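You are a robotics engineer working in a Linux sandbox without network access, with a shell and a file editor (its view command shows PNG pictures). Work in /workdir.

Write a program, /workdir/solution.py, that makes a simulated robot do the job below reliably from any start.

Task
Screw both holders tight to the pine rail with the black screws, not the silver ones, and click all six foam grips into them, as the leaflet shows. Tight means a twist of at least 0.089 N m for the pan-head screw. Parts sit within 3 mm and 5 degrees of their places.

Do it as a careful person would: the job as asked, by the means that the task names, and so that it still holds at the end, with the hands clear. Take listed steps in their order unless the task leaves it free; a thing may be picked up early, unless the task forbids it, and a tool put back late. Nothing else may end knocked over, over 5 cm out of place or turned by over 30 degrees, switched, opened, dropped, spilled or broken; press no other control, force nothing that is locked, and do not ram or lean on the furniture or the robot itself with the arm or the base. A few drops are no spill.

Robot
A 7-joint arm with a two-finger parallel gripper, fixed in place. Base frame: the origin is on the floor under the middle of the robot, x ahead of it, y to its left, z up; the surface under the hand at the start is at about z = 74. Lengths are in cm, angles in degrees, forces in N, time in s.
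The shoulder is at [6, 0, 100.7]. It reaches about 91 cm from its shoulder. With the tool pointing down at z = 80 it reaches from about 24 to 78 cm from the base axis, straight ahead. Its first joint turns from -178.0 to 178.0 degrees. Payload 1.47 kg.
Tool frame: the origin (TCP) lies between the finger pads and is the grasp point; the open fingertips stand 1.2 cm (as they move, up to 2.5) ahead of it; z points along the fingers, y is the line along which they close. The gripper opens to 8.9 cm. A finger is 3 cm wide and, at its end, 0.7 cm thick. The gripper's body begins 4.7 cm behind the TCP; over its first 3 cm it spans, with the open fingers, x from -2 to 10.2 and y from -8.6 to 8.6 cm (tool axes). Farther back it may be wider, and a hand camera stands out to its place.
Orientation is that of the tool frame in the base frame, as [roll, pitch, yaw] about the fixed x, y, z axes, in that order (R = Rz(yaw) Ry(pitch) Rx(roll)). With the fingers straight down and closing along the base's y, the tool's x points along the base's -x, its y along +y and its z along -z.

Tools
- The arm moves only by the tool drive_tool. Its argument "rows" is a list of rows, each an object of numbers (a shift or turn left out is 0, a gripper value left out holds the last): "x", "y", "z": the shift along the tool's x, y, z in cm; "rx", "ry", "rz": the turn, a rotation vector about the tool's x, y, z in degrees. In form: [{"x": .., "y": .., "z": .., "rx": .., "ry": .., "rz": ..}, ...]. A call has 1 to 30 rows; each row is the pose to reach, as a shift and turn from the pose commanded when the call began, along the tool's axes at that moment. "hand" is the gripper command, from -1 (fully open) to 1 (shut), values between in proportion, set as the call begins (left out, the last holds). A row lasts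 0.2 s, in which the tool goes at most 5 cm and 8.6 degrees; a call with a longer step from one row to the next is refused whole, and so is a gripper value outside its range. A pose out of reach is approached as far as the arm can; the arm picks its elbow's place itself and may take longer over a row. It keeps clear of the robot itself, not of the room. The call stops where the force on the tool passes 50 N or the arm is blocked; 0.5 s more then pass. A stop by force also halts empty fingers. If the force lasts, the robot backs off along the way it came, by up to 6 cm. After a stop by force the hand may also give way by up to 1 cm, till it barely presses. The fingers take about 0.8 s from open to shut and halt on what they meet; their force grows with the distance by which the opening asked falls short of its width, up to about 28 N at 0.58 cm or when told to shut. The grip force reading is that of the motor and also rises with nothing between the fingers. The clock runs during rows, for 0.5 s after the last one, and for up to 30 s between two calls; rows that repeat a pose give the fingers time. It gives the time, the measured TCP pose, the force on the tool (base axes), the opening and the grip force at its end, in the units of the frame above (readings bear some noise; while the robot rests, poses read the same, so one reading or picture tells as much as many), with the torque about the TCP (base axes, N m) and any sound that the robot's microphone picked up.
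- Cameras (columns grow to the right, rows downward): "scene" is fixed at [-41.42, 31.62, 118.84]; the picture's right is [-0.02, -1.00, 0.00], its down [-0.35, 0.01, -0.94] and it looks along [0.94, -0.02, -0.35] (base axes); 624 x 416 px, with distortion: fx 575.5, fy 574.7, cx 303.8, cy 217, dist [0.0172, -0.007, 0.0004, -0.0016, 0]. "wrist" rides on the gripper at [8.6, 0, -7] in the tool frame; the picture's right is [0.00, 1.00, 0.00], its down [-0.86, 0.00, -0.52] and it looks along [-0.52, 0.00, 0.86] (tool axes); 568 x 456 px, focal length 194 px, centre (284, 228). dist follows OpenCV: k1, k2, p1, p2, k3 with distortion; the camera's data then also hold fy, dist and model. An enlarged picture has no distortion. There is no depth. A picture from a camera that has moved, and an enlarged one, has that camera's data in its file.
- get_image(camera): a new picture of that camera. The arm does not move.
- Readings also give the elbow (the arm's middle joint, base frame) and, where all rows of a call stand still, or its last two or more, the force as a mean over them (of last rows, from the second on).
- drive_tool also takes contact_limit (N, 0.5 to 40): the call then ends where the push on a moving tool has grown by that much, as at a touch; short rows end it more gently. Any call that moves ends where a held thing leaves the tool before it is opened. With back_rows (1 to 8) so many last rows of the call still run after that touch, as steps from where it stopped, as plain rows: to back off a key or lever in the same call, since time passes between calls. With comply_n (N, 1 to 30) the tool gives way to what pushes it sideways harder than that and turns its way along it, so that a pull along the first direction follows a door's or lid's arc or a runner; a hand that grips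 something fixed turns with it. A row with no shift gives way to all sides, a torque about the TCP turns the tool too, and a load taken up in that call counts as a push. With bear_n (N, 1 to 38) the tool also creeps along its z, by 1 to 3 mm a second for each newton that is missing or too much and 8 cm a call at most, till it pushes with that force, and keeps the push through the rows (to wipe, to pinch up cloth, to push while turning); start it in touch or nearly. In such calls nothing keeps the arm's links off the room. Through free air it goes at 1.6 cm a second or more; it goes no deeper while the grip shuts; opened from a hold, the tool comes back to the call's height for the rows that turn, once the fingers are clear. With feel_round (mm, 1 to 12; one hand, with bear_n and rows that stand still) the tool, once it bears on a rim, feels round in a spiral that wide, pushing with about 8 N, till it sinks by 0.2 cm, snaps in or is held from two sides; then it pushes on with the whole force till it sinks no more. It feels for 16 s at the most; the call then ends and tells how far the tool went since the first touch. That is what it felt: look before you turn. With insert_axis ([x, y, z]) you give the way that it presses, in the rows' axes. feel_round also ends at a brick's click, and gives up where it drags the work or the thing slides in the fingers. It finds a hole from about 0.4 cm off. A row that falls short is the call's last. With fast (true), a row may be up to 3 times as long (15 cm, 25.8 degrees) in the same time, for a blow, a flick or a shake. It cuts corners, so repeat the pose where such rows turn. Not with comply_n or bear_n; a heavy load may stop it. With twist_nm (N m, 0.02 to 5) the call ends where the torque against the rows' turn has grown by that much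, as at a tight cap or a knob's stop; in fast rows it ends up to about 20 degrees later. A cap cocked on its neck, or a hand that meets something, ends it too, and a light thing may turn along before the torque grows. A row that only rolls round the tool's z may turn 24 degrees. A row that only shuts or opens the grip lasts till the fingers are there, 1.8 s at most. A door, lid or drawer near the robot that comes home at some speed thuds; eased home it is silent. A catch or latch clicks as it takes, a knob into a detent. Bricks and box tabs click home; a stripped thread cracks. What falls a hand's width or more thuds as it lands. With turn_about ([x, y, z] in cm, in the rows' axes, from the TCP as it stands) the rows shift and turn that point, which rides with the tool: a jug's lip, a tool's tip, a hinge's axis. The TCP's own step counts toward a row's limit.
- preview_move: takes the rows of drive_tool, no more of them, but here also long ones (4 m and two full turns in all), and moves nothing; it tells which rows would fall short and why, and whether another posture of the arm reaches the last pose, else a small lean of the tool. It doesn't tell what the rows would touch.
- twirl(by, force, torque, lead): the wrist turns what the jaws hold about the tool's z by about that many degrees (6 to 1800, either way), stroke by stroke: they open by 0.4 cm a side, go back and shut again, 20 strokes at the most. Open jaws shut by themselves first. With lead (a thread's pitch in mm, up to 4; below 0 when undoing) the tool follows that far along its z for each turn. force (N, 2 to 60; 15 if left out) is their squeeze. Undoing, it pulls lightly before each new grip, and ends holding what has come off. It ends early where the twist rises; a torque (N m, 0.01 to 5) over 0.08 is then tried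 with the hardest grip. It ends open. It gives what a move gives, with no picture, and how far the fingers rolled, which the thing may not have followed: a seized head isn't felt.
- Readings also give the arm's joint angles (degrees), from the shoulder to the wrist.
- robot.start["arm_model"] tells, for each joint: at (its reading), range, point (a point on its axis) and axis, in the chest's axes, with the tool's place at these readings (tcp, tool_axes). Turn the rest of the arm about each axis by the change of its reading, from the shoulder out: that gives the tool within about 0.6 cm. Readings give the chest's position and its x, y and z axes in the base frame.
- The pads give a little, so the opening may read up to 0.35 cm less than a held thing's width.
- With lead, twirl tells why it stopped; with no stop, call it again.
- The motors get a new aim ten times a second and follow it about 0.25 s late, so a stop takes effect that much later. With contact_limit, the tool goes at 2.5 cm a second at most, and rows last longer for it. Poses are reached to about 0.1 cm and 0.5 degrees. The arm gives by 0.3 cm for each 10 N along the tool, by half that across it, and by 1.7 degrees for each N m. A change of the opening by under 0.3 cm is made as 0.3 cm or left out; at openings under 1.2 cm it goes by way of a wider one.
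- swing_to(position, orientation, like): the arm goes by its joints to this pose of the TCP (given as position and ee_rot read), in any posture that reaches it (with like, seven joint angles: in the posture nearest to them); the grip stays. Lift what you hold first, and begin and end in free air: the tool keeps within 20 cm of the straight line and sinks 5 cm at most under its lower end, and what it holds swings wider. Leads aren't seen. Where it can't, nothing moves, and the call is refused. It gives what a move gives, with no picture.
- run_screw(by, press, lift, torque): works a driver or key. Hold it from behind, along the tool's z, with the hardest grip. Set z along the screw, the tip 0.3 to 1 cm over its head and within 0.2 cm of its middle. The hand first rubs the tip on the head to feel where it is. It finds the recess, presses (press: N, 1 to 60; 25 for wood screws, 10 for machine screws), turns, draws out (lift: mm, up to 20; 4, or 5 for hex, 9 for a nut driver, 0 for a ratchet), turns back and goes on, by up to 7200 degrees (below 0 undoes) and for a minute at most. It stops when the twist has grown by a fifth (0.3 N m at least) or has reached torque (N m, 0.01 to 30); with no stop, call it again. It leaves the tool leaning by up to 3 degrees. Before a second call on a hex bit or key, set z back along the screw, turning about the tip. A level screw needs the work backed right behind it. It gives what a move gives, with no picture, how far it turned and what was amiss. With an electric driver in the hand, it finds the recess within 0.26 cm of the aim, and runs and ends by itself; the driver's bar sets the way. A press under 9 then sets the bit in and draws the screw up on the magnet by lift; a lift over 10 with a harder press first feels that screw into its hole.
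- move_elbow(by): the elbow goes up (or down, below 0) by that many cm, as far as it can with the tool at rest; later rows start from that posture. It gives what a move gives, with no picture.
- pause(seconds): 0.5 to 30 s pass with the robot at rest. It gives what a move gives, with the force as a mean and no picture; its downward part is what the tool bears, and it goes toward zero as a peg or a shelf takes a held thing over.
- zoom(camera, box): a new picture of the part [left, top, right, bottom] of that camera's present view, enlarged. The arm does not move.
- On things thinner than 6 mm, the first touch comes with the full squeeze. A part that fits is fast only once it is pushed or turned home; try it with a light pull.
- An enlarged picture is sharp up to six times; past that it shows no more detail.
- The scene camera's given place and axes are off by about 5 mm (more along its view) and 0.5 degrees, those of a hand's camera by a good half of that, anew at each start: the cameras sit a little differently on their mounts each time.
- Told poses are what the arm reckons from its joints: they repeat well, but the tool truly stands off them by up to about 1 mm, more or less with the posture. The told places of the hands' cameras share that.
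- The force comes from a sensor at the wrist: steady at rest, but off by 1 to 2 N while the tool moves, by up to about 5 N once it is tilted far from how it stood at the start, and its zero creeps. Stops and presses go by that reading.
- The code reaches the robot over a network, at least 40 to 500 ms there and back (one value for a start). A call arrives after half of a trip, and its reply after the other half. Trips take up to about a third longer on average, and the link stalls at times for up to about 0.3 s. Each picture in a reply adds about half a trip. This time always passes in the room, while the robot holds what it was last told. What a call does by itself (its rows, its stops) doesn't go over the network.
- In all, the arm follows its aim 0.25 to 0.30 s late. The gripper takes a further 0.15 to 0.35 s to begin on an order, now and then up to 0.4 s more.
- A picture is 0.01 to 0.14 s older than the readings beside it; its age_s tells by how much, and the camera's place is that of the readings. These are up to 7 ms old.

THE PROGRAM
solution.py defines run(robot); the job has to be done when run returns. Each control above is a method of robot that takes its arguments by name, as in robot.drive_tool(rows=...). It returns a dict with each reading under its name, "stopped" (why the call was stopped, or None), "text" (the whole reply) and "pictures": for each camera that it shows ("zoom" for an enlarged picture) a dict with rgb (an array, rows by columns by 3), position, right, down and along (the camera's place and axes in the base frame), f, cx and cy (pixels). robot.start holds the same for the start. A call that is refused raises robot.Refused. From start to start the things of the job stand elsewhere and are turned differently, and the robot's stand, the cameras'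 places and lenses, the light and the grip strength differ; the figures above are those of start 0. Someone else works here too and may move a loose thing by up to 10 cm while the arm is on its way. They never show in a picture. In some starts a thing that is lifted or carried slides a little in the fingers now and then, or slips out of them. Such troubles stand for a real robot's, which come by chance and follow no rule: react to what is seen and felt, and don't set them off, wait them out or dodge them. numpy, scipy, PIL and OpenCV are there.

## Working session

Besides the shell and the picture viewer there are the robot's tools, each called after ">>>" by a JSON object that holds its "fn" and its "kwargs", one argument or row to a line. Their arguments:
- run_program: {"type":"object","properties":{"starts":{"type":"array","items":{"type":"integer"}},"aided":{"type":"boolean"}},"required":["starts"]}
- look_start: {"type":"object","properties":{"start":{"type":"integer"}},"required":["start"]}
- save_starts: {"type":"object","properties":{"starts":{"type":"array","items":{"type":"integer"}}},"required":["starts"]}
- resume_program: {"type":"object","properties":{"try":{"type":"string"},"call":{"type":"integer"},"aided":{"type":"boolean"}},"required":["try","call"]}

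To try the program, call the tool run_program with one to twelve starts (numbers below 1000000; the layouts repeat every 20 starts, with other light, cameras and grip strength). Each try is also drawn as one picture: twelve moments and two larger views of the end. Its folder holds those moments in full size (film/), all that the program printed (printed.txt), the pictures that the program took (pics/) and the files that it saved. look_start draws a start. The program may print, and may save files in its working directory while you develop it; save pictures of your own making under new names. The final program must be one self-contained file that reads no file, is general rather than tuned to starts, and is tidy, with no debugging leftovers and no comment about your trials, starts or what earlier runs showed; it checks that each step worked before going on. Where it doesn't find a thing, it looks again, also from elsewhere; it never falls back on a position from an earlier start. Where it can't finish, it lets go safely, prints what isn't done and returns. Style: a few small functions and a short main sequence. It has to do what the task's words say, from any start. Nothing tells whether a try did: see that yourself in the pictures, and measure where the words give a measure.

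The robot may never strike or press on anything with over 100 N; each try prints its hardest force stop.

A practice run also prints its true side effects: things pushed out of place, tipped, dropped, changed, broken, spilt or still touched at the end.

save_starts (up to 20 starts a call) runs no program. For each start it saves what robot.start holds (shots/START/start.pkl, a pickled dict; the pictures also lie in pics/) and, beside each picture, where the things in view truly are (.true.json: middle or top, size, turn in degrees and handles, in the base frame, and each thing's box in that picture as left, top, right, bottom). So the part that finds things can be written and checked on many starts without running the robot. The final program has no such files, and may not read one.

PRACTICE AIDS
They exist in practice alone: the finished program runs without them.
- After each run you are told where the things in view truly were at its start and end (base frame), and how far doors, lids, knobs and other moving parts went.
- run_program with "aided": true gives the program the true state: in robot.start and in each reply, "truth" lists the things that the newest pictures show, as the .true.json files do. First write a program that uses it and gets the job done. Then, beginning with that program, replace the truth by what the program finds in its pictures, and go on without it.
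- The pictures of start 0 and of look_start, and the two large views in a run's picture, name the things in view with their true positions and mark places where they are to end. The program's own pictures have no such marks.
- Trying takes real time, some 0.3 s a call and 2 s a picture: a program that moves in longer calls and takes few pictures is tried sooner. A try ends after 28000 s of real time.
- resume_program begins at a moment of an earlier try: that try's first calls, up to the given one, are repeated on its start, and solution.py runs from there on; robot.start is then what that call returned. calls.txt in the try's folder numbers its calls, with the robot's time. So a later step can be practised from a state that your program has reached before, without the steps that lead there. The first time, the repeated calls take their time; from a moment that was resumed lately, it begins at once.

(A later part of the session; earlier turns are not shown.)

```bash
cd /workdir && cat src/h_handling.py
```

```text
# ---------------------------------------------------------------- handling

LEAST_SQUEEZE = 0.7  # N


def nearest(bench, kind, place):
    parts = [part for part in bench.loose if type(part) is kind]
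    if not parts:
        raise Trouble(f'no loose {kind.name} is in sight')
    return min(parts, key=lambda part: gap(part.pose, place))


def lower(arm, goal, force=3.0, beyond=0.0):
    """Come straight down to a pose, gently. Returns how far above it the hand has stopped."""
    for height, step in ((0.5, 0.4), (-beyond, 0.08)):
        if arm.pose[2, 3] > goal[2, 3] + height + 0.1 and arm.move(raised(goal, height), step=step, contact_limit=force):
            break
    return arm.pose[2, 3] - goal[2, 3]


def hovers(arm, space, part, pose):
    """Poses above a grasp from which nothing hides the part."""
    eye = apply(pose @ inverse(arm.camera.tool), arm.camera.eye)
    heights = part.hover + np.array([0, 2, 5, 9])
    return [raised(pose, height) for height in heights if space.in_sight(apply(part.pose, part.middle), eye + height * Z)]


def grip_part(arm, part, width, firmness=1.0):
    """Shut the fingers on a hard part, or squeeze a soft one a little."""
    arm.grip(width - firmness * part.squash if part.squash else 0)


def single_out(arm, screw, opening):
    """While the fingers have closed on two screws side by side, edge toward the head of the one and try again."""
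    way = heading(facing(arm.pose))
    for _ in range(8):
        if arm.width < 1.15:
            return
        arm.grip(opening)
        arm.move(shift(np.copysign(0.25, way @ axis(screw.pose, Z)) * way) @ arm.pose, contact_limit=3)
        arm.grip(0)


def pick(bench, part, grasp, width, opening, firmness=1.0):
    """Take a part, the tool at `grasp` in the part's frame, after a last look from just above."""
    arm, planned = bench.arm, part.pose
    arm.grip(opening)
    bench.travel(*hovers(arm, bench.space(opening, part), part, planned @ grasp))
    if not bench.fit(part, [arm.look(apply(planned, part.middle), part.radius)], [planned], part.lying, 0.5, 0.22):
        raise Trouble(f'a {part.name} has been moved')
    arm.move(raised(part.pose @ grasp, part.hover - 0.3), step=1.5)
    above = lower(arm, part.pose @ grasp, 2.5, 0.15 * isinstance(part, Screw))
    DEBUG('lowered', above)
    if above > 0.3:
        raise Trouble(f'the fingers met something beside a {part.name}')
    grip_part(arm, part, width, firmness)
    if isinstance(part, Screw) and width < 1:
        single_out(arm, part, opening)
    off = origin(inverse(part.pose @ grasp) @ arm.pose) * (1, 0, 1)
    bench.held, bench.grasp, bench.span = part, grasp @ shift(off), width
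    check_grip(bench)
    arm.move(raised(arm.pose, 8 if isinstance(part, Driver) else 2), step=0.7)
    check_grip(bench)


def take(bench, part):
    """Take a part in the plainest way that has room and keeps it in sight."""
    arm, spaces = bench.arm, {}

    def cost(way):
        return way[0] + abs(wrap(facing(way[1]) - yaw_of(origin(way[1]) - arm.chain.points[0]))) / 150

    for spare, (_, pose, width, opening) in itertools.product((0, -0.2, -0.5), sorted(part.grasps(bench.floor(part)), key=cost)):
        space = spaces[opening] = spaces.get(opening) or bench.space(opening, part)
        if space.allows(pose, spare, 8) and hovers(arm, space, part, pose):
            DEBUG('take', part.name, _, spare, width, opening, axis(inverse(bench.rail) @ pose, Z))
            return pick(bench, part, inverse(part.pose) @ pose, width, opening)
    raise Trouble(f'there is no room to take a {part.name}')


def check_grip(bench):
    if abs(bench.arm.width - bench.span) > 0.5 + bench.held.squash or bench.arm.squeeze < LEAST_SQUEEZE:
        raise Trouble(f'the {bench.held.name} is not in the fingers as it should be')


def look_in_hand(bench, least=0.4):
    """See how the held part sits in the fingers now."""
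    arm, part = bench.arm, bench.held
    check_grip(bench)
    part.pose = arm.pose @ inverse(bench.grasp)
    view = arm.look(apply(part.pose, part.middle), part.radius)
    if not any(bench.fit(part, [view], [part.pose], part.gripped, reach, least) for reach in (0.6, 2)):
        raise Trouble(f'the {part.name} has shifted in the fingers')
    bench.grasp = inverse(part.pose) @ arm.pose


def carry(bench, places, offset):
    """Bring the held part to an offset (in the rail's axes) from the first of the places that has room; return that."""
    space = bench.space(bench.span + 0.6, load=False)
    places = [place for headroom in (15, 9, 3) for place in places if space.allows(place @ bench.grasp, -0.1, headroom)]
    goals = [shift(axis(bench.rail, offset)) @ place @ bench.grasp for place in places]
    goal = bench.travel(*goals)
    return next(place for place, other in zip(places, goals) if other is goal)


def handy(bench, places):
    """The places, sorted by how little the wrist has to turn to bring the held part there."""
    def spin(place):
        joints = bench.arm.chain.posture(place @ bench.grasp)
        return 999 if joints is None else abs(joints - bench.arm.joints).max()
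    return sorted(places, key=spin)


def release(bench, play=1.0):
    arm, part = bench.arm, bench.held
    part.pose = arm.pose @ inverse(bench.grasp)
    arm.grip(bench.span + play)
    bench.held = None
    arm.move(raised(arm.pose, part.hover + 1), step=1)


def resting_places(bench, points):
    """Poses for the held part at these points: first those where its fitting grasp has room, last those as it is held."""
    part = bench.held
    rest = part.on_its_side if isinstance(part, Driver) else part.rests[0]
    spots = [bench.rail @ level(point, yaw) @ rest for point in points for yaw in (180, 0, 200, -20, 220, -40, 165, 15)]
    if hasattr(part, 'fitting'):
        empty = bench.space(part.fitting[1], load=False)
        roomy = (spot for spot in spots if empty.allows(raised(spot @ part.fitting[0], 1.2), 1))
        spots = itertools.chain(roomy, spots, (spot @ turn(90 * X) for spot in spots))
    yield from (spot @ quarter for spot in spots for quarter in SQUARE)
    held = turn(turn_of(bench.arm.pose @ inverse(bench.grasp)))
    lowest = min(apply(held, cloud(part.shape))[:, 2].min(), apply(held @ bench.grasp, cloud(hand_shape(1)))[:, 2].min())
    yield from (level(apply(bench.rail, point) - lowest * Z, yaw) @ held for point in points for yaw in (180, 0))


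def lay_out(bench, near):
    """Lay the held part on a free spot before the rail."""
    space = bench.space(bench.span + 1)
    points = sorted(itertools.product(range(-28, 25, 4), (-14, -18, -11, -22), (0,)),
                    key=lambda point: norm(apply(bench.rail, point) - origin(near)) + 3 * abs(point[1] + 14))
    points = [point for point in points if norm(apply(bench.rail, point) - origin(bench.held.pose)) > 3.5]
    free = (place for place in resting_places(bench, points) if space.allows(raised(place @ bench.grasp, 1.5), 1))
    place = carry(bench, list(itertools.islice(free, 8)), 3 * Z)
    lower(bench.arm, place @ bench.grasp, 2.0, 0.1)
    release(bench)


def take_for_fitting(bench, kind, place):
    """Take a screw or a foam grip from behind; lay it out anew till the hand has room for that."""
    part = nearest(bench, kind, place)
    grasp, opening = part.fitting
    for _ in range(5):
        known = bench.inspect(part)
        x, y, _ = apply(inverse(bench.rail), origin(part.pose))
        space = bench.space(opening, part)
        for quarter in SQUARE if known and abs(x) < 30 and y < -8 else ():
            if space.allows(raised(part.pose @ quarter @ grasp, 0.5), 0.3):
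                width = np.ptp(part.shape[0] @ axis(quarter @ grasp, Y))
                return pick(bench, part, quarter @ grasp, width, opening, 0.42)  # a squashed grip would wedge in its pocket
        take(bench, part)
        lay_out(bench, place)
    raise Trouble(f'a {part.name} does not stay as it is laid')
```

```bash
cd /workdir && cat src/i_job.py
```

```text
# ---------------------------------------------------------------- the job

TIGHT = 0.089  # N m
MOST_LEAN = 53  # of the fingers to the screwdriver; with more, its tip leaves the picture


def look_over(bench):
    """Find the rail and the loose things; where one is missing, look again from elsewhere."""
    if not bench.arm.mount.any():
        bench.find_rail()
    for aside in (0, 4, -4):
        bench.survey(aside)
        if len(bench.loose + bench.fitted) == Driver.count + Holder.count + Foam.count + Screw.count:
            return


def clear_jig(bench):
    """Fetch the screws that lie too close to the rail to be reached once the holders are on."""
    for part in bench.loose:
        if isinstance(part, Screw) and (abs(origin(inverse(bench.rail) @ part.pose)) < (31, 9, 9)).all():
            bench.inspect(part)
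            take(bench, part)
            lay_out(bench, part.pose)


def count_as_fitted(bench, part, pose):
    part.pose = pose
    bench.loose.remove(part)
    bench.fitted.append(part)


def fitted_at(bench, place):
    return next((part for part in bench.fitted if gap(part.pose, place) < 1), None)


def count_as_loose(bench, part):
    bench.fitted.remove(part)
    bench.loose.append(part)


def on_holder(bench, number, x, height):
    """An upright pose on the left (0) or right (1) holder, `x` to the right of its middle."""
    pose = bench.fitted[number].pose
    return pose @ SQUARE[int(axis(pose, X) @ axis(bench.rail, X) < 0)] @ shift((x, 0, height))


def sight_holder(bench, number, place):
    """The rail has play in its jig: see where a holder is now, and return where a place on it has gone."""
    holder = bench.fitted[number]
    before = holder.pose
    if not bench.fit(holder, [bench.arm.look(origin(place), 7)], [before], holder.seated, 0.5):
        raise Trouble('a holder is not where it was seated')
    return holder.pose @ inverse(before) @ place


def feel_home(bench, place, hover, slacks, stride):
    """Lower the held part into its place; while it stops short by over a (growing) slack, try again on a spiral."""
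    arm = bench.arm
    for count in range(16):
        aim = shift(stride * np.sqrt(count) * heading(137.5 * count)) @ place @ bench.grasp
        arm.move(raised(aim, hover), step=0.5, rest=1)
        check_grip(bench)
        above = lower(arm, aim, 2.5, 0.2)
        DEBUG('home', count, origin(inverse(place) @ arm.pose @ inverse(bench.grasp))[:2], above)
        if above < np.interp(count, (0, 5), slacks):
            return check_grip(bench)
        arm.move(raised(aim, hover), step=0.5)
        if arm.squeeze < 5:
            grip_part(arm, bench.held, bench.span)
    raise Trouble(f'the {bench.held.name} does not sink into its place')


def set_in_recess(bench, recess):
    """Put the held holder into a recess, aiming by the pilot hole on the camera's side."""
    arm = bench.arm
    place = carry(bench, handy(bench, [recess @ half for half in SQUARE[:2]]), (0, -3.6, 1.3))
    look_in_hand(bench, 0.7)
    hole = max((place @ shift(x * X) for x in HOLE_AT), key=lambda hole: origin(hole) @ axis(arm.pose, X))
    off, match = slide_outline(arm.look(origin(hole), 2.5), PILOT_HOLE, hole, 0.6, 1)
    DEBUG('slide', bench, PILOT_HOLE, hole, off, match)
    place = shift(off * (match > 0.6)) @ place
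    arm.move(raised(place @ bench.grasp, 1.3), step=1)
    feel_home(bench, place, 0.8, (0.07, 0.12), 0.03)
    release(bench)
    return place


def seat_holder(bench, number):
    recess = bench.rail @ shift((HOLDER_AT[number], 0, SEAT))
    holder = nearest(bench, Holder, recess)
    upright = bench.inspect(holder)
    for _ in range(5):
        take(bench, holder)
        if not upright:
            lay_out(bench, recess)
            upright = bench.inspect(holder)
            continue
        place = set_in_recess(bench, recess)
        if not bench.fit(holder, bench.two_views(holder), [place], holder.set_down, 1):
            break
        corners = apply(inverse(place) @ holder.pose, HOLDER[0]) - HOLDER[0]
        DEBUG('seated', corners[::2, 2], origin(inverse(recess) @ holder.pose))
        if abs(corners).max() < 0.45 and np.ptp(corners[:, 2]) < 0.2 and corners[:, 2].mean() < 0.16:
            holder.shape = SUNK_HOLDER
            return count_as_fitted(bench, holder, level([*holder.pose[:2, 3], recess[2, 3]], holder.yaw()))
    raise Trouble('a holder does not lie flat in its recess')


def facing_holder(bench, point, x, twists):
    """Upright poses at the end `x` of a holder, the fingers pointing at it or, by a twist, away from the robot."""
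    away = yaw_of(axis(bench.rail, Y)) - yaw_of(axis(bench.grasp, Z))
    return [level(point, away + np.sign(x) * (90 - twist)) for twist in twists]


def gather(bench, part, spot):
    """Pinch up a part that lies astray about a spot on a dark holder. Returns False if what is there holds fast."""
    arm, bench.held = bench.arm, None
    height = 1.5 * part.radius
    for clearance in (0.25, 0.15, 0.05):
        bench.back_out()
        arm.grip(2.4 * part.radius)
        over = bench.travel(*(spot @ hand_at(height * Z, yaw, 0, fingertip(0) * Z) for yaw in (0, 180)))
        lower(arm, raised(over, clearance - height))
        if arm.grip(0) > 0.15:
            grasp = inverse(spot @ part.rests[0]) @ arm.pose
            if arm.move(raised(arm.pose, 0.6), step=0.06, contact_limit=5):
                arm.grip(2.4 * part.radius)
                return False
            bench.held, bench.grasp, bench.span = part, grasp, arm.width + part.squash / 2
            break
    return True


def gather_screw(bench, screw, number, x):
    return gather(bench, screw, on_holder(bench, number, x + 0.3 * np.sign(x), TAB))


def find_head(bench, place):
    """How far the head of a standing screw is from its place, or None if it is not seen there."""
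    off, match = slide_outline(bench.arm.look(origin(place), 2), SCREW_HEAD, place, 0.3, 0)
    DEBUG('slide', bench, SCREW_HEAD, place, off, match)
    return off if match > 0.18 else None


def start_screw(bench, number, x):
    """Stand a screw in its hole."""
    head = on_holder(bench, number, x, SCREW_TIP)
    take_for_fitting(bench, Screw, head)
    screw = bench.held
    place = carry(bench, facing_holder(bench, origin(head), x, range(0, 61, 6)), (0, -7.5, 1.3))
    look_in_hand(bench)
    place = sight_holder(bench, number, place)
    bench.arm.move(raised(place @ bench.grasp, 1.3), step=1)
    try:
        feel_home(bench, place, 0.9, (0.16, 0.3), 0.06)
        release(bench)
        if find_head(bench, place) is None:
            raise Trouble('a screw does not stand upright in its hole')
    except Trouble:
        if not bench.held or bench.arm.width < 0.15:
            gather_screw(bench, screw, number, x)
        raise
    count_as_fitted(bench, screw, place)


def sight_driver(bench, sign, tone):
    """See how the screwdriver sits in the fingers: by its handle, then by its tip. Returns whether the tip was seen."""
    arm, upright = bench.arm, bench.arrival @ inverse(bench.grasp)
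    look_in_hand(bench, 0.5)
    arm.move(upright @ bench.grasp, rest=1)
    pose = arm.pose @ inverse(bench.grasp)
    off, match = slide_outline(arm.look(origin(pose), 3), BIT, pose, 1.8, sign, tone)
    DEBUG('slide', bench, BIT, pose, off, match)
    if match > 0.5:
        lever = origin(pose) - origin(arm.pose)
        tilt = turn(np.degrees(np.cross(lever, off) / (lever @ lever)))
        bench.grasp = inverse(shift(origin(pose) + off) @ tilt @ shift(-origin(pose)) @ pose) @ arm.pose
    return match > 0.5


def bring_driver(bench, number, x):
    """Bring the screwdriver over a hole, and return its pose in the head of a screw that stands there."""
    arm = bench.arm
    if bench.held and bench.grasp[2, 2] > -np.cos(np.radians(MOST_LEAN)):
        put_driver_back(bench)
    if not bench.held:
        driver = nearest(bench, Driver, bench.stand)
        bench.inspect(driver)
        bench.stand = level([*driver.pose[:2, 3], bench.stand[2, 3]], driver.yaw())
        take(bench, driver)
    places = facing_holder(bench, origin(on_holder(bench, number, x, SCREW_TIP)), x, (70, 80, 60, 90, 50))
    place = carry(bench, places, (-4 * np.sign(x), -4.5, 5))  # there the tip shows against the holder's dark side
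    if not sight_driver(bench, -1, View.lightness):
        raise Trouble('the tip of the screwdriver is not in sight')
    arm.move(shift(axis(bench.rail, (0, -4.5, 3))) @ place @ bench.grasp, raised(place @ bench.grasp, 1.4), step=1.5, rest=1)
    return sight_holder(bench, number, place)


def press(arm, free, sound, force, depth, give):
    """Press down harder and harder, giving way sideways, till a sound is heard or the force or the depth is reached."""
    lowest, before = arm.pose[2, 3] - depth, arm.heard[sound]
    for _ in range(16):
        push = arm.force - free
        DEBUG('pressing', _, arm.pose[2, 3] - lowest - depth, push, arm.torque)
        if arm.heard[sound] > before or push[2] > force or arm.pose[2, 3] < lowest:
            break
        arm.move(shift([*(give * push[:2]), -0.3]) @ arm.pose, step=0.11, rest=8)


def ease(bench, height, force, torque):
    """Slide the screwdriver's tip up or down to a height, giving way to whatever adds to the wrist's force and torque."""
    arm = bench.arm
    for count in range(40):
        tip, push = arm.pose @ inverse(bench.grasp), arm.force - force
        twist = (arm.torque - torque - np.cross(origin(tip) - origin(arm.pose), push) / 100)[2]
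        way = height - tip[2, 3]
        drag = -np.sign(way) * push[2]
        DEBUG('ease', way, push, twist)
        if abs(way) < 0.2:
            return
        free = drag < -2 or drag < 1.5 and abs(twist) < 0.1
        step = np.clip(way, -0.5, 0.3) if free else 0.12 * np.sign(way * (3 - drag))
        back = np.clip(6 * twist, -2, 2) + (-1) ** count * (drag > 1.5)
        arm.move(shift([*np.clip(0.05 * push[:2], -0.15, 0.15), step]) @ tip @ turn(back * Z) @ bench.grasp, rest=3)
        check_grip(bench)
    raise Trouble('the bit sticks')


def run_in(bench, place):
    """Set the bit into a screw and press. Returns whether the clutch has clicked with the head down on the holder."""
    arm, aim, clicks = bench.arm, place @ bench.grasp, bench.arm.heard['click']
    for _ in range(4):
        arm.move(raised(aim, 1), rest=3)
        force, torque = arm.force, arm.torque
        above = lower(arm, aim, 2, 0.4)
        DEBUG('touch', above, origin(inverse(place) @ arm.pose @ inverse(bench.grasp)))
        if gap(arm.pose @ inverse(bench.grasp), raised(place, above)) < 0.13:
            break
    press(arm, force, 'click', 20, 2 + above, 0.015)
    DEBUG('press', arm.pose[2, 3] - aim[2, 3], arm.force - force, arm.torque[2] - torque[2])
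    tight = arm.heard['click'] > clicks and arm.pose[2, 3] < aim[2, 3] - 0.85 and arm.torque[2] - torque[2] > TIGHT
    ease(bench, place[2, 3], force, torque)
    arm.move(raised(arm.pose, 2), step=1)
    return tight


def drive_screw(bench, number, x):
    """Drive a screw tight. One that has fallen over, or does not take, is picked off to be stood up anew."""
    head = on_holder(bench, number, x, SCREW_TIP)
    if not fitted_at(bench, head):
        start_screw(bench, number, x)
    screw = fitted_at(bench, head)
    for _ in range(3):
        place = bring_driver(bench, number, x)
        off = find_head(bench, place)
        if off is None and not screw.driven:
            break
        screw.driven = True
        if run_in(bench, place if off is None else shift(off) @ place):
            return
        DEBUG('!! not tight')
    put_driver_back(bench)
    screw.driven = not gather_screw(bench, screw, number, x)
    if not screw.driven:
        count_as_loose(bench, screw)
    raise Trouble('a screw is not tight')


def stands(bench):
    """Where the screwdriver may go back: where it stood or, if its block has been moved, at a hole seen near there."""
    yield bench.stand
    top, views = raised(bench.stand, BLOCK_TOP), []
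    for side in (6, -6):
        bench.travel(*(bench.stand @ bench.grasp @ shift((0, side * part, -back)) for part in (1, 0.3) for back in (19, 23, 15)))
        views.append(bench.arm.look(origin(top), 15))
    for socket, _ in search(views, (top, 12, 12), Socket, [])[:6]:
        x, _, z = apply(inverse(bench.leaflet), origin(socket.pose))
        if abs(x) > 22 or z > 2:
            yield raised(socket.pose, -BLOCK_TOP)


def find_socket(bench):
    """Bring the screwdriver beside the socket of its block, and return the pose in which it is to stand there."""
    for stand in stands(bench):
        goals = [raised(stand @ bench.grasp @ shift((0, side, -3)), 7.5) for side in (2, -2)]
        if any(bench.space().allows(goal, headroom=0) for goal in goals):
            bench.travel(*goals)
            off, match = slide_outline(bench.arm.look(apply(stand, BLOCK_TOP * Z), 2.5), SOCKET, stand, 1, 1)
            DEBUG('socket', off, match)
            if match > 0.52:
                return shift(off) @ stand
    raise Trouble('the block of the screwdriver is not in sight')


def put_driver_back(bench):
    arm = bench.arm
    if bench.held:
        bench.stand = find_socket(bench)
        sight_driver(bench, 1, View.woodiness)
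        arm.move(raised(bench.stand @ bench.grasp, 8), step=1, rest=3)
        force, torque = arm.force, arm.torque
        feel_home(bench, raised(bench.stand, 5.2), 1.8, (0.3, 0.55), 0.25)
        ease(bench, bench.stand[2, 3] + 2.5, force, torque)
        lower(arm, bench.stand @ bench.grasp, 4, 0.2)
        release(bench, 2)


def drop_foam(bench, number, x):
    """Set a foam grip's foot into its pocket, well in the middle, and let it slide down."""
    entry = on_holder(bench, number, x, HOLDER_TOP + 0.8)
    take_for_fitting(bench, Foam, entry)
    foam = bench.held
    bench.snaps[number, x] = bench.arm.heard['snap']
    entry = sight_holder(bench, number, carry(bench, handy(bench, [entry @ half for half in SQUARE[:2]]), 2.5 * Z))
    DEBUG('inhand', bench, entry)
    feel_home(bench, entry, 1.8, (0.6, 0.65), 0.1)
    bench.arm.centre(entry @ bench.grasp)
    DEBUG('entry', origin(inverse(entry) @ bench.arm.pose @ inverse(bench.grasp)), bench.arm.width, bench.arm.squeeze)
    release(bench)
    bench.loose.remove(foam)


def click_foam(bench, number, x):
    """Press what is in a pocket home with the shut fingers. Returns how far it stood above its place, and the force used."""
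    arm, top = bench.arm, on_holder(bench, number, x, FOAM_TOP)
    arm.grip(0)
    hands = (turn(lean * Y) @ hand_at(0 * Z, yaw, 0, fingertip(0) * Z) for lean in (0, -8, 8, -16, 16) for yaw in (90, -90))
    touch = raised(bench.travel(*(raised(top, 4) @ hand for hand in hands)), -4)
    free, snaps = arm.rest(), arm.heard['snap']
    above = lower(arm, touch, 4, 0.8)
    DEBUG('top', above)
    if -0.6 < above < 1.5 and arm.heard['snap'] == snaps:
        press(arm, free, 'snap', 36, 1 + above, 0.035)
    force = arm.force[2] - free[2]
    arm.move(raised(touch, 4), step=1, rest=1)
    DEBUG('foam', bench, raised(top, -2.1))
    return above, force


def fit_foam(bench, number, x):
    """Fill a pocket, unless a foam grip has gone into it in an earlier go, and press till it has snapped."""
    heard, top = bench.arm.heard, on_holder(bench, number, x, FOAM_TOP)
    if (number, x) not in bench.snaps or click_foam(bench, number, x)[0] < -0.6:
        drop_foam(bench, number, x)
    for _ in range(4):
        above, bench.efforts[number, x] = click_foam(bench, number, x)
        if above < -0.6:
            raise Trouble('a foam grip has missed its pocket')
        if heard['snap'] > bench.snaps[number, x]:
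            return bench.fitted.append(Foam(raised(top, -2.1)))
    if above > 0.8:
        gather(bench, Foam(top), raised(top, 0.2))
    raise Trouble('a foam grip has not clicked')


def secure_foams(bench):
    """Listen whether all foam grips stay in; while one has popped out, press them again, the stiffest first."""
    arm = bench.arm
    for _ in range(4):
        arm.rest(5)
        snaps = arm.heard['snap']
        if snaps - arm.heard['pop'] >= Foam.count:
            return
        for slot in sorted(bench.efforts, key=bench.efforts.get, reverse=True):
            if arm.heard['snap'] == snaps:
                click_foam(bench, *slot)
    raise Trouble('a foam grip pops out again')


def empty_hand(bench):
    """Feel whether the fingers still hold something, and if so put it down."""
    arm, part = bench.arm, bench.held
    arm.rest(1)
    if part and arm.width > 0.15 and arm.squeeze > LEAST_SQUEEZE:
        put_driver_back(bench) if isinstance(part, Driver) else lay_out(bench, arm.pose)
    bench.held = None


def withdraw(bench):
    """Put down what the fingers still hold, on the bench if nowhere else, and take the hand away."""
    with contextlib.suppress(Trouble):
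        empty_hand(bench)
    if bench.held:
        bench.back_out()
        lay_out(bench, bench.arm.pose)
    if bench.rail is not None:
        bench.travel(bench.rail @ HOME)


def let_go(bench):
    """Set the held part down gently on whatever is under it."""
    lower(bench.arm, raised(bench.arm.pose, BENCH_HEIGHT - bench.arm.pose[2, 3]))
    release(bench)


def attempt(bench, step, *details):
    """Do a step; after trouble, empty the hand, see where everything lies now and try again."""
    for tries in range(12):
        try:
            if tries:
                bench.back_out()
            if tries and step not in (look_over, withdraw):
                empty_hand(bench)
                look_over(bench)
            step(bench, *details)
            return True
        except (Trouble, bench.arm.robot.Refused) as trouble:
            print(f'Trouble: {trouble}.')
    return False


def run(robot):
    bench = Bench(Arm(robot))
    holes, slots = (list(itertools.product((0, 1), places)) for places in (HOLE_AT, SLOT_AT))
    steps = [(look_over,), (clear_jig,), (seat_holder, 0), (seat_holder, 1)]
    steps += [(step, *hole) for step in (start_screw, drive_screw) for hole in holes] + [(put_driver_back,)]
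    steps += [(fit_foam, *slot) for slot in slots] + [(secure_foams,)]
    while steps and attempt(bench, *steps[0]):
        DEBUG('stage', bench, steps[0][0].__name__, *steps[0][1:])
        steps.pop(0)
    if not attempt(bench, withdraw) and bench.held:
        let_go(bench)
    for step, *details in steps:
        print('Not done:', step.__name__.replace('_', ' '), *details)
```

```bash
cd /workdir && cat dev/dbg.py dev/lib.py dev/ed.py dev/dry.py; cat dev/final.sh dev/mk.sh dev/tr.sh; cat tmp/p.py; cat tmp/t.py; nproc; free -g
```

```text
import pickle, time, os
np.set_printoptions(precision=2, suppress=True, linewidth=170)
TRACE = open('trace.txt', 'w', buffering=1)
class Spy:
    seen = {}
    def __init__(s, robot): s.r, s.start, s.Refused, s.calls, s.truth, s.t = robot, robot.start, robot.Refused, 0, robot.start.get('truth', []), 0
    def __getattr__(s, name):
        def call(**k):
            s.calls += 1
            rep = getattr(s.r, name)(**k)
            if rep.get('pictures'): s.truth = rep.get('truth', []); s.seen = dict(s.seen); s.seen[s.calls] = s.truth; s.seen = {k: v for k, v in s.seen.items() if k > s.calls - 45}
            s.t = rep.get('time_s', s.t)
            if 'position' in rep: TRACE.write(f"{s.calls} {name[:5]} {s.t} n{len(k.get('rows', []))} h{k.get('hand', '')!s:.5} c{k.get('contact_limit', '')} p{rep['position']} F{rep['force']} w{rep['gripper_width']} f{rep['finger_force']} {(rep.get('stopped') or '')[:50]}\n")
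            for l in rep.get('text', '').split('\n'):
                if l.startswith('heard') and 'heard' not in QUIET: print('   ', s.calls, l)
            if rep.get('stopped') and not (k.get('contact_limit') and 'push' in rep['stopped'] + 'push' and 'left' not in rep['stopped']): print('   ', s.calls, 'STOPPED', rep['stopped'][:150])
            return rep
        return call
_init, _note = Arm.__init__, Arm.note
def _i(s, robot): _init(s, robot if isinstance(robot, Spy) else Spy(robot))
def _n(s, reply):
    s.rep = reply
    return _note(s, reply)
Arm.__init__, Arm.note = _i, _n
_look = Arm.look
def _l(s, *a):
    s.last = _look(s, *a)
    return s.last
Arm.look = _l
def brief(s, tag=''):
    r = s.rep
    print(tag, r['time_s'], origin(s.pose), 'F', s.force, 'T', r['wrist_torque'], 'w', r['gripper_width'], r['finger_force'], 'q', np.round(r['joint angles']).astype(int))
Arm.brief = brief
def keep(name, view):
    pickle.dump(dict(picture=view.picture, tool=view.tool, width=view.width, eye=view.eye, axes=view.axes), open(name + '.pkl', 'wb'))
    return view
def truth(a, name=None):
    t = a.robot.get_image(camera='wrist').get('truth', [])
    return [x for x in t if name is None or name in x['name']]
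def scene_zoom(a, point, k=6):
    v = View(a.robot.get_image(camera='scene')['pictures']['scene'], np.zeros(6), a.pose, a.width)
    size = np.array([624, 416]); h = size / k / 2
    m = np.clip(v.pixels(np.array(point)), h, size - h)
    a.robot.zoom(camera='scene', box=np.r_[m - h, m + h].round().astype(int).tolist())
def overlay(name, view, *items):
    im = np.ascontiguousarray((255 * (view.rgb / 255.) ** .6).astype(np.uint8))
    for k, (shape, pose) in enumerate(items):
        for p in np.round(outline(view, shape, pose, np.ones(im.shape[:2], np.uint8))[1]).astype(int):
            cv2.circle(im, tuple(p.tolist()), 1, [(255, 0, 0), (0, 255, 0), (0, 128, 255)][k % 3], -1)
    cv2.imwrite(name + '.jpg', im[..., ::-1])
TRUE = dict(Holder=('three-s', 3), Foam=('foam', 0), Screw=('pan-head', -.79), Driver=('electric cross screwdriver', 15.3), Leaflet=('leaflet', 0))
def true_error(bench, part, pose):
    name, z = TRUE[type(part).__name__]
    c = apply(pose, z * Z)
    ts = [t for t in bench.arm.robot.truth if t['name'].startswith(name) and 'yaw' in t]
    if not ts: return ''
    t = min(ts, key=lambda t: norm(t['centre'] - c))
    return f"err {axis(inverse(bench.rail), c - t['centre'])} tilt {t['tilt']} yaw {wrap(t['yaw'] - yaw_of(axis(bench.rail, X)), 180):.0f}"
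def state(bench):
    d = {k: v for k, v in vars(bench).items() if k not in ('arm', 'loose', 'fitted', 'held')}
    st = {k: bench.arm.robot.start[k] for k in ('arm_model', 'chest position')}
    return dict(d=d, st=st, mount=bench.arm.mount, held=bench.loose.index(bench.held) if bench.held in bench.loose else None,
                **{k: [(type(p).__name__, vars(p)) for p in getattr(bench, k)] for k in ('loose', 'fitted')})
def restore(robot, file):
    s = pickle.load(open(file, 'rb')); s = s[3 if len(s) > 3 else 1] if isinstance(s, tuple) else s
    st = dict(robot.drive_tool(rows=[{}])); st.update(s['st']); st['pictures'] = robot.get_image(camera='wrist')['pictures']
    robot.start = st
    b = Bench(Arm(robot)); b.arm.mount = s['mount']; vars(b).update(s['d'])
    for k in ('loose', 'fitted'):
        for n, v in s[k]:
            p = globals()[n](v['pose']); vars(p).update(v); getattr(b, k).append(p)
    b.held = None if s['held'] is None else b.loose[s['held']]
    return b
def DEBUG(tag, *a):
    if tag == 'travel':
        arm, goal, q = a
        if abs(arm.joints - q).max() > 50 or gap(arm.pose, goal) > .4: print('  travel off', arm.robot.calls, round(gap(arm.pose, goal), 2), arm.joints.round(), q.round())
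    elif tag == 'survey':
        b, found, views = a
        if b.stand is not None or 1: pickle.dump(([(v.picture, v.tool, v.width) for v in views], state(b), b.arm.robot.seen), open(f'survey{b.arm.robot.calls:04d}.pkl', 'wb')); b.arm.robot.seen = {}
        print('survey', b.arm.robot.calls, *[k.name[:6] + ' ' + ' '.join('%d,%d' % tuple(origin(inverse(b.rail) @ p.pose)[:2].round()) for p in v) + ';' for k, v in found.items()])
    elif tag == 'fit':
        b, part, pose, share, views = a
        n = b.arm.robot.calls
        for k, v in enumerate(views):
            overlay(f'fit{n:04d}_{k}', v, (part.shape, part.pose), (part.shape, pose))
            if KEEP: keep(f'fit{n:04d}_{k}', v)
        if KEEP: pickle.dump((type(part).__name__, part.pose, pose, state(b)), open(f'pose{n:04d}.pkl', 'wb'))
        d = inverse(part.pose) @ pose
        if 'fit' not in QUIET or share < .5: print('  fit', n, part.name[:6], len(views) if b.held is not part else 'H', round(share, 2), origin(d), turn_of(d).round(), true_error(b, part, pose))
    elif tag == 'stage':
        b = a[0]
        print('STAGE', *a[1:], 'call', b.arm.robot.calls, 'time', b.arm.robot.t, 'cpu', round(time.process_time()))
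        pickle.dump(state(b), open(f'stage{b.arm.robot.calls}.pkl', 'wb'))
    elif tag == 'tip':
        b, place = a
        p = b.arm.pose @ inverse(b.grasp)
        overlay(f'tip{b.arm.robot.calls:04d}', keep(f'tip{b.arm.robot.calls:04d}', b.arm.look(origin(p) + Z, 3)), (BIT, p), (SCREW, place))
    elif tag == 'slide':
        b, shape, pose, off, match = a
        n = b.arm.robot.calls; name = ('tip' if shape is BIT else 'head' if shape is SCREW_HEAD else 'hole') + f'{n:04d}'
        overlay(name, b.arm.last, (shape, pose), (shape, shift(off) @ pose))
        if KEEP: keep(name, b.arm.last); pickle.dump(pose, open('p' + name + '.pkl', 'wb'))
        if 'slide' not in QUIET or match < .33 or norm(off) > .25: print(' ', name, off[:2], round(match, 2))
    elif tag == 'inhand':
        b, place = a
        print('  inhand', true_error(b, b.held, b.arm.pose @ inverse(b.grasp)), b.span)
    elif tag == 'foam':
        b, place = a
        overlay(f'foam{b.arm.robot.calls:04d}', b.arm.look(origin(place) + 2 * Z, 4), (FOAM, place))
        print('  foam', true_error(b, Foam(place), place))
    elif tag not in QUIET: print(' ', tag, *[np.round(x, 2) if isinstance(x, (float, np.floating)) else x for x in a])
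QUIET = ['hole']
KEEP = True
SCORES = []
def tr(b, *names):
    T = truth(b.arm)
    for t in T:
        if any(t['name'].startswith(n) for n in names) and 'centre' in t: print('   T', t['name'][:8], apply(inverse(b.rail), t['centre']), t.get('yaw'), t.get('tilt'))
import sys, glob, pickle, time
for f in sorted(glob.glob('/workdir/src/*.py')): exec(compile(open(f).read(), f, 'exec'))
np.set_printoptions(precision=2, suppress=True, linewidth=170)
def load(f): return pickle.load(open(f,'rb'))
def oldview(f, mount=np.zeros(6)):
    d=load(f); T=np.eye(4); T[:3,:3]=d['R']; T[:3,3]=d['p']
    return View(d['pic'],np.array(mount),T,d['rep']['gripper_width'])
def mont(ims, cols, out, scale=1):
    w=max(i.shape[1] for i in ims); h=max(i.shape[0] for i in ims)
    M=np.zeros((h*((len(ims)+cols-1)//cols),w*cols,3),np.uint8)
    for k,i in enumerate(ims):
        if i.ndim==2: i=np.dstack([i]*3)
        M[k//cols*h:k//cols*h+i.shape[0],k%cols*w:k%cols*w+i.shape[1]]=np.clip(i,0,255)
    if scale!=1: M=cv2.resize(M,None,fx=scale,fy=scale,interpolation=cv2.INTER_AREA)
    cv2.imwrite(out,M[...,::-1])
def draw(view, *items, gamma=.6):
    im=np.ascontiguousarray((255*(view.rgb/255.)**gamma).astype(np.uint8))
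    for k,(shape,pose) in enumerate(items):
        _,px,n=outline(view,shape,pose,np.ones(im.shape[:2],np.uint8))
        for p in np.round(px).astype(int):
            if 0<=p[0]<im.shape[1] and 0<=p[1]<im.shape[0]: im[p[1],p[0]]=[(255,0,0),(0,255,0),(0,128,255)][k%3]
    return im
M1=np.array([-0.098, 0.058, 0.422, 0.371, -0.016, 0.299])
def view(f):
    d=load(f); v=View(d['picture'],np.zeros(6),d['tool'],d['width']); v.eye=d['eye']; v.axes=d['axes']; return v
def truths(s):
    T=list(load(f'/workdir/surv/{s}/truth.pkl').values())
    tr=[t for t in T if t['name']=='rack top rail'][0]
    R=level([*tr['centre'][:2],74],tr['yaw'])
    if axis(R,Y)@origin(R)<0: R=R@turn(180*Z)
    return R,T
def rect(v,pose,hx,hy,s,g=1,gamma=.6):
    G=grid(pose,hx,hy,1/s); im=np.ascontiguousarray((255*(sample(v.rgb,v.pixels(G))/255.)**gamma).astype(np.uint8)[::-1]); o=im.copy(); h,w=im.shape[:2]
    for x in np.arange(-(hx//g)*g,hx,g): c=int(round(w//2+x*s)); o[:,c]=(0,255,255) if x else (255,0,0); cv2.putText(o,'%g'%x,(c+2,10),0,.35,(255,255,0))
    for y in np.arange(-(hy//g)*g,hy,g): c=min(h-1,int(round(h//2-y*s))); o[c]=(0,255,255) if y else (255,0,0); cv2.putText(o,'%g'%y,(2,c-2),0,.35,(255,255,0))
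    return cv2.addWeighted(im,.6,o,.4,0)
SCORES=[]
import types
def DEBUG(*a): pass
def bench_of(file, start, viewfile=None):
    s = load(file); s = s[3] if isinstance(s, tuple) else s
    st = dict(load(f'/workdir/shots/{start % 20}/start.pkl')); st.update(s['st'])
    b = Bench(Arm(types.SimpleNamespace(start=st))); b.arm.mount = s['mount']; vars(b).update(s['d'])
    for k in ('loose', 'fitted'):
        for n, v in s[k]:
            p = globals()[n](v['pose']); vars(p).update(v); getattr(b, k).append(p)
    b.held = None if s['held'] is None else b.loose[s['held']]
    if viewfile:
        v = view(viewfile); b.arm.pose, b.arm.width = v.tool, v.width; b.arm.joints = b.arm.chain.posture(v.tool)
    return b
def sub(f, *pairs):
    f = '/workdir/' + f; s = open(f).read()
    for a, b in zip(pairs[::2], pairs[1::2]):
        assert a in s, (f, a)
        s = s.replace(a, b)
    open(f, 'w').write(s)
def cut(f, start, end, new):
    f = '/workdir/' + f; s = open(f).read(); a = s.index(start); b = s.index(end, a + 1) if end else len(s)
    open(f, 'w').write(s[:a] + new + s[b:])
# dry run of the planning, no vision: dry.py seed layouts...
exec(open('/workdir/dev/lib.py').read())
def latest(s):
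    runs=[r for r in sorted(glob.glob('/workdir/runs/0*_start*')) if int(r.split('start')[-1])%20==s and glob.glob(r+'/stage[6-9][0-9].pkl')]
    return sorted(glob.glob(runs[-1]+'/stage[6-9][0-9].pkl'))[0]
def follow(s, poses, hand=None, **o):
    for p in poses:
        q = s.chain.posture(p)
        if q is None or abs(q[6] - s.joints[6]) > 150: q = s.chain.solve(p, s.joints)
        if q is None:
            q = s.wide.solve(p, s.joints)
            if q is None: s.notes.add("SHORT " + str(s.joints.round()) + str(origin(p)) + sys._getframe(2).f_code.co_name); return None
            s.notes.add(f'q4={q[3]:.0f} ' + sys._getframe(2).f_code.co_name)
        s.pose, s.joints = p, q
    if hand is not None: s.width = (1 - hand) * 8.87 / 2
    s.squeeze = 20
def swing(s, g, q): s.pose, s.joints = g, s.chain.solve(g, q)
Arm.follow, Arm.swing, Arm.look = follow, swing, lambda s, *a: 1
Bench.fit = lambda s, *a: 1
def inspect(s, p): s.two_views(p); p.pose = p.guesses(s.floor(p))[0]; return True
Bench.inspect = inspect
def check_grip(b): b.arm.width = b.span
def slide_outline(*a): return np.zeros(3), 1
def press(arm, free, sound, force, depth, give): arm.move(raised(arm.pose, -1 if sound == 'click' else 0)); arm.heard = sound; arm.torque = arm.torque + Z
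def ease(b, h, *a): b.arm.move(raised(b.arm.pose, h - (b.arm.pose @ inverse(b.grasp))[2, 3]))
def lower(arm, goal, *a): arm.move(goal); return 0
def dry(s, seed):
    b = bench_of(latest(s), s); a = b.arm; a.notes = set(); a.wide = Chain(a.robot.start); a.wide.limits[0, 3] = 25
    a.pose = b.rail @ HOME; a.joints = a.chain.posture(a.pose)
    rng = np.random.default_rng(seed * 100 + s); moved = []
    if seed:
        for p in rng.choice(b.loose[1:], 4, replace=False):
            for _ in range(50):
                pose = shift(rng.uniform(3, 10) * heading(rng.uniform(0, 360)) + origin(p.pose)) @ turn(rng.uniform(-60, 60) * Z) @ shift(-origin(p.pose)) @ p.pose
                pts = apply(pose, cloud(p.shape)); loc = apply(inverse(b.rail), pts)
                if Space(a.chain, b.things(p) + [(JIG, b.rail)], 1).distances(pts).min() > 1 and (loc.min(0) > (-56, -25, -9)).all() and (loc.max(0) < (50, 16, 99)).all() and norm(origin(pose)[:2]) < 86: p.pose = pose; break
    holes, slots = (list(itertools.product((0, 1), places)) for places in (HOLE_AT, SLOT_AT))
    def tour(b):
        for x, y in [(x, -13) for x in (36, 17, -2, -22, -43)] + [(x, 12) for x in (-43, -22, -2, 17, 36)]: b.travel(*b.viewpoints(apply(b.rail, (x, y, 0)), 41))
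    steps = [(tour,), (clear_jig,), (seat_holder, 0), (seat_holder, 1)]
    steps += [(step, *hole) for step in (start_screw, drive_screw) for hole in holes] + [(put_driver_back,)]
    steps += [(fit_foam, *slot) for slot in slots] + [(withdraw,)]
    t = time.process_time()
    for step, *d in steps:
        try: step(b, *d)
        except Trouble as e:
            import traceback; tb = e.__traceback__; part = None
            while tb: part = tb.tb_frame.f_locals.get('part', part); tb = tb.tb_next
            print(seed, s, 'FAIL', step.__name__, d, e, [f.name for f in traceback.extract_tb(e.__traceback__)][2:], isinstance(part, Thing) and (origin(inverse(b.rail) @ part.pose).round(), origin(part.pose).round())); break
    if a.notes: print(seed, s, round(time.process_time() - t), sorted(a.notes))
if __name__ == '__main__':
    for seed in map(int, sys.argv[1].split(',')):
        for s in map(int, sys.argv[2:] or range(20)): dry(s, seed)
#!/bin/bash
cd /workdir && cat src/*.py | grep -v "^ *DEBUG(" > solution.py && cd tmp && python -c "
import sys; sys.path.insert(0,'/workdir'); import solution" && cd .. && wc solution.py && awk 'length>125' solution.py | wc -l; python -m pyflakes solution.py 2>&1 | head
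#!/bin/bash
cd /workdir && cat src/*.py dev/dbg.py tmp/quiet.py $1 > solution.py && cd tmp && python -c "
import sys; sys.path.insert(0,'/workdir'); import solution"
#!/bin/bash
# tr.sh RUN [before]
grep -v "^  ease\|^  scores\|travel off" /workdir/runs/$1/log.txt | cut -c1-150 | grep -B${2:-3} -A1 "Trouble"
exec(open('/workdir/dev/dry.py').read().split("def dry(")[0])
import traceback
for s,n,kind in ((69,82,Screw),(65,227,Holder)):
    d=f'/workdir/runs/110_start{s}/'
    b=bench_of(d+f'pose{n:04d}.pkl',s,d+f'fit{n:04d}_0.pkl'); a=b.arm; a.notes=set(); a.wide=Chain(a.robot.start)
    p=nearest(b,kind,a.pose); print(origin(inverse(b.rail)@a.pose), axis(inverse(b.rail)@a.pose,X), a.joints, origin(inverse(b.rail)@b.leaflet)); take(b,p)
    a.pose=raised(a.pose,1.6)
    try: lay_out(b,p.pose); print('ok')
    except Trouble as e: print(e)
QUIET = ['hole', 'scores', 'notch', 'lowered']
def run(robot):
    f = '094_start56/stage438' if abs(robot.start['time_s'] - 691.2) < 3 else '094_start63/stage492'
    b = restore(robot, f'/workdir/runs/{f}.pkl'); a = b.arm
    attempt(b, put_driver_back); tr(b, 'electric')
2
               total        used        free      shared  buff/cache   available
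Mem:               3           0           3           0           0           3
Swap:              0           0           0
```

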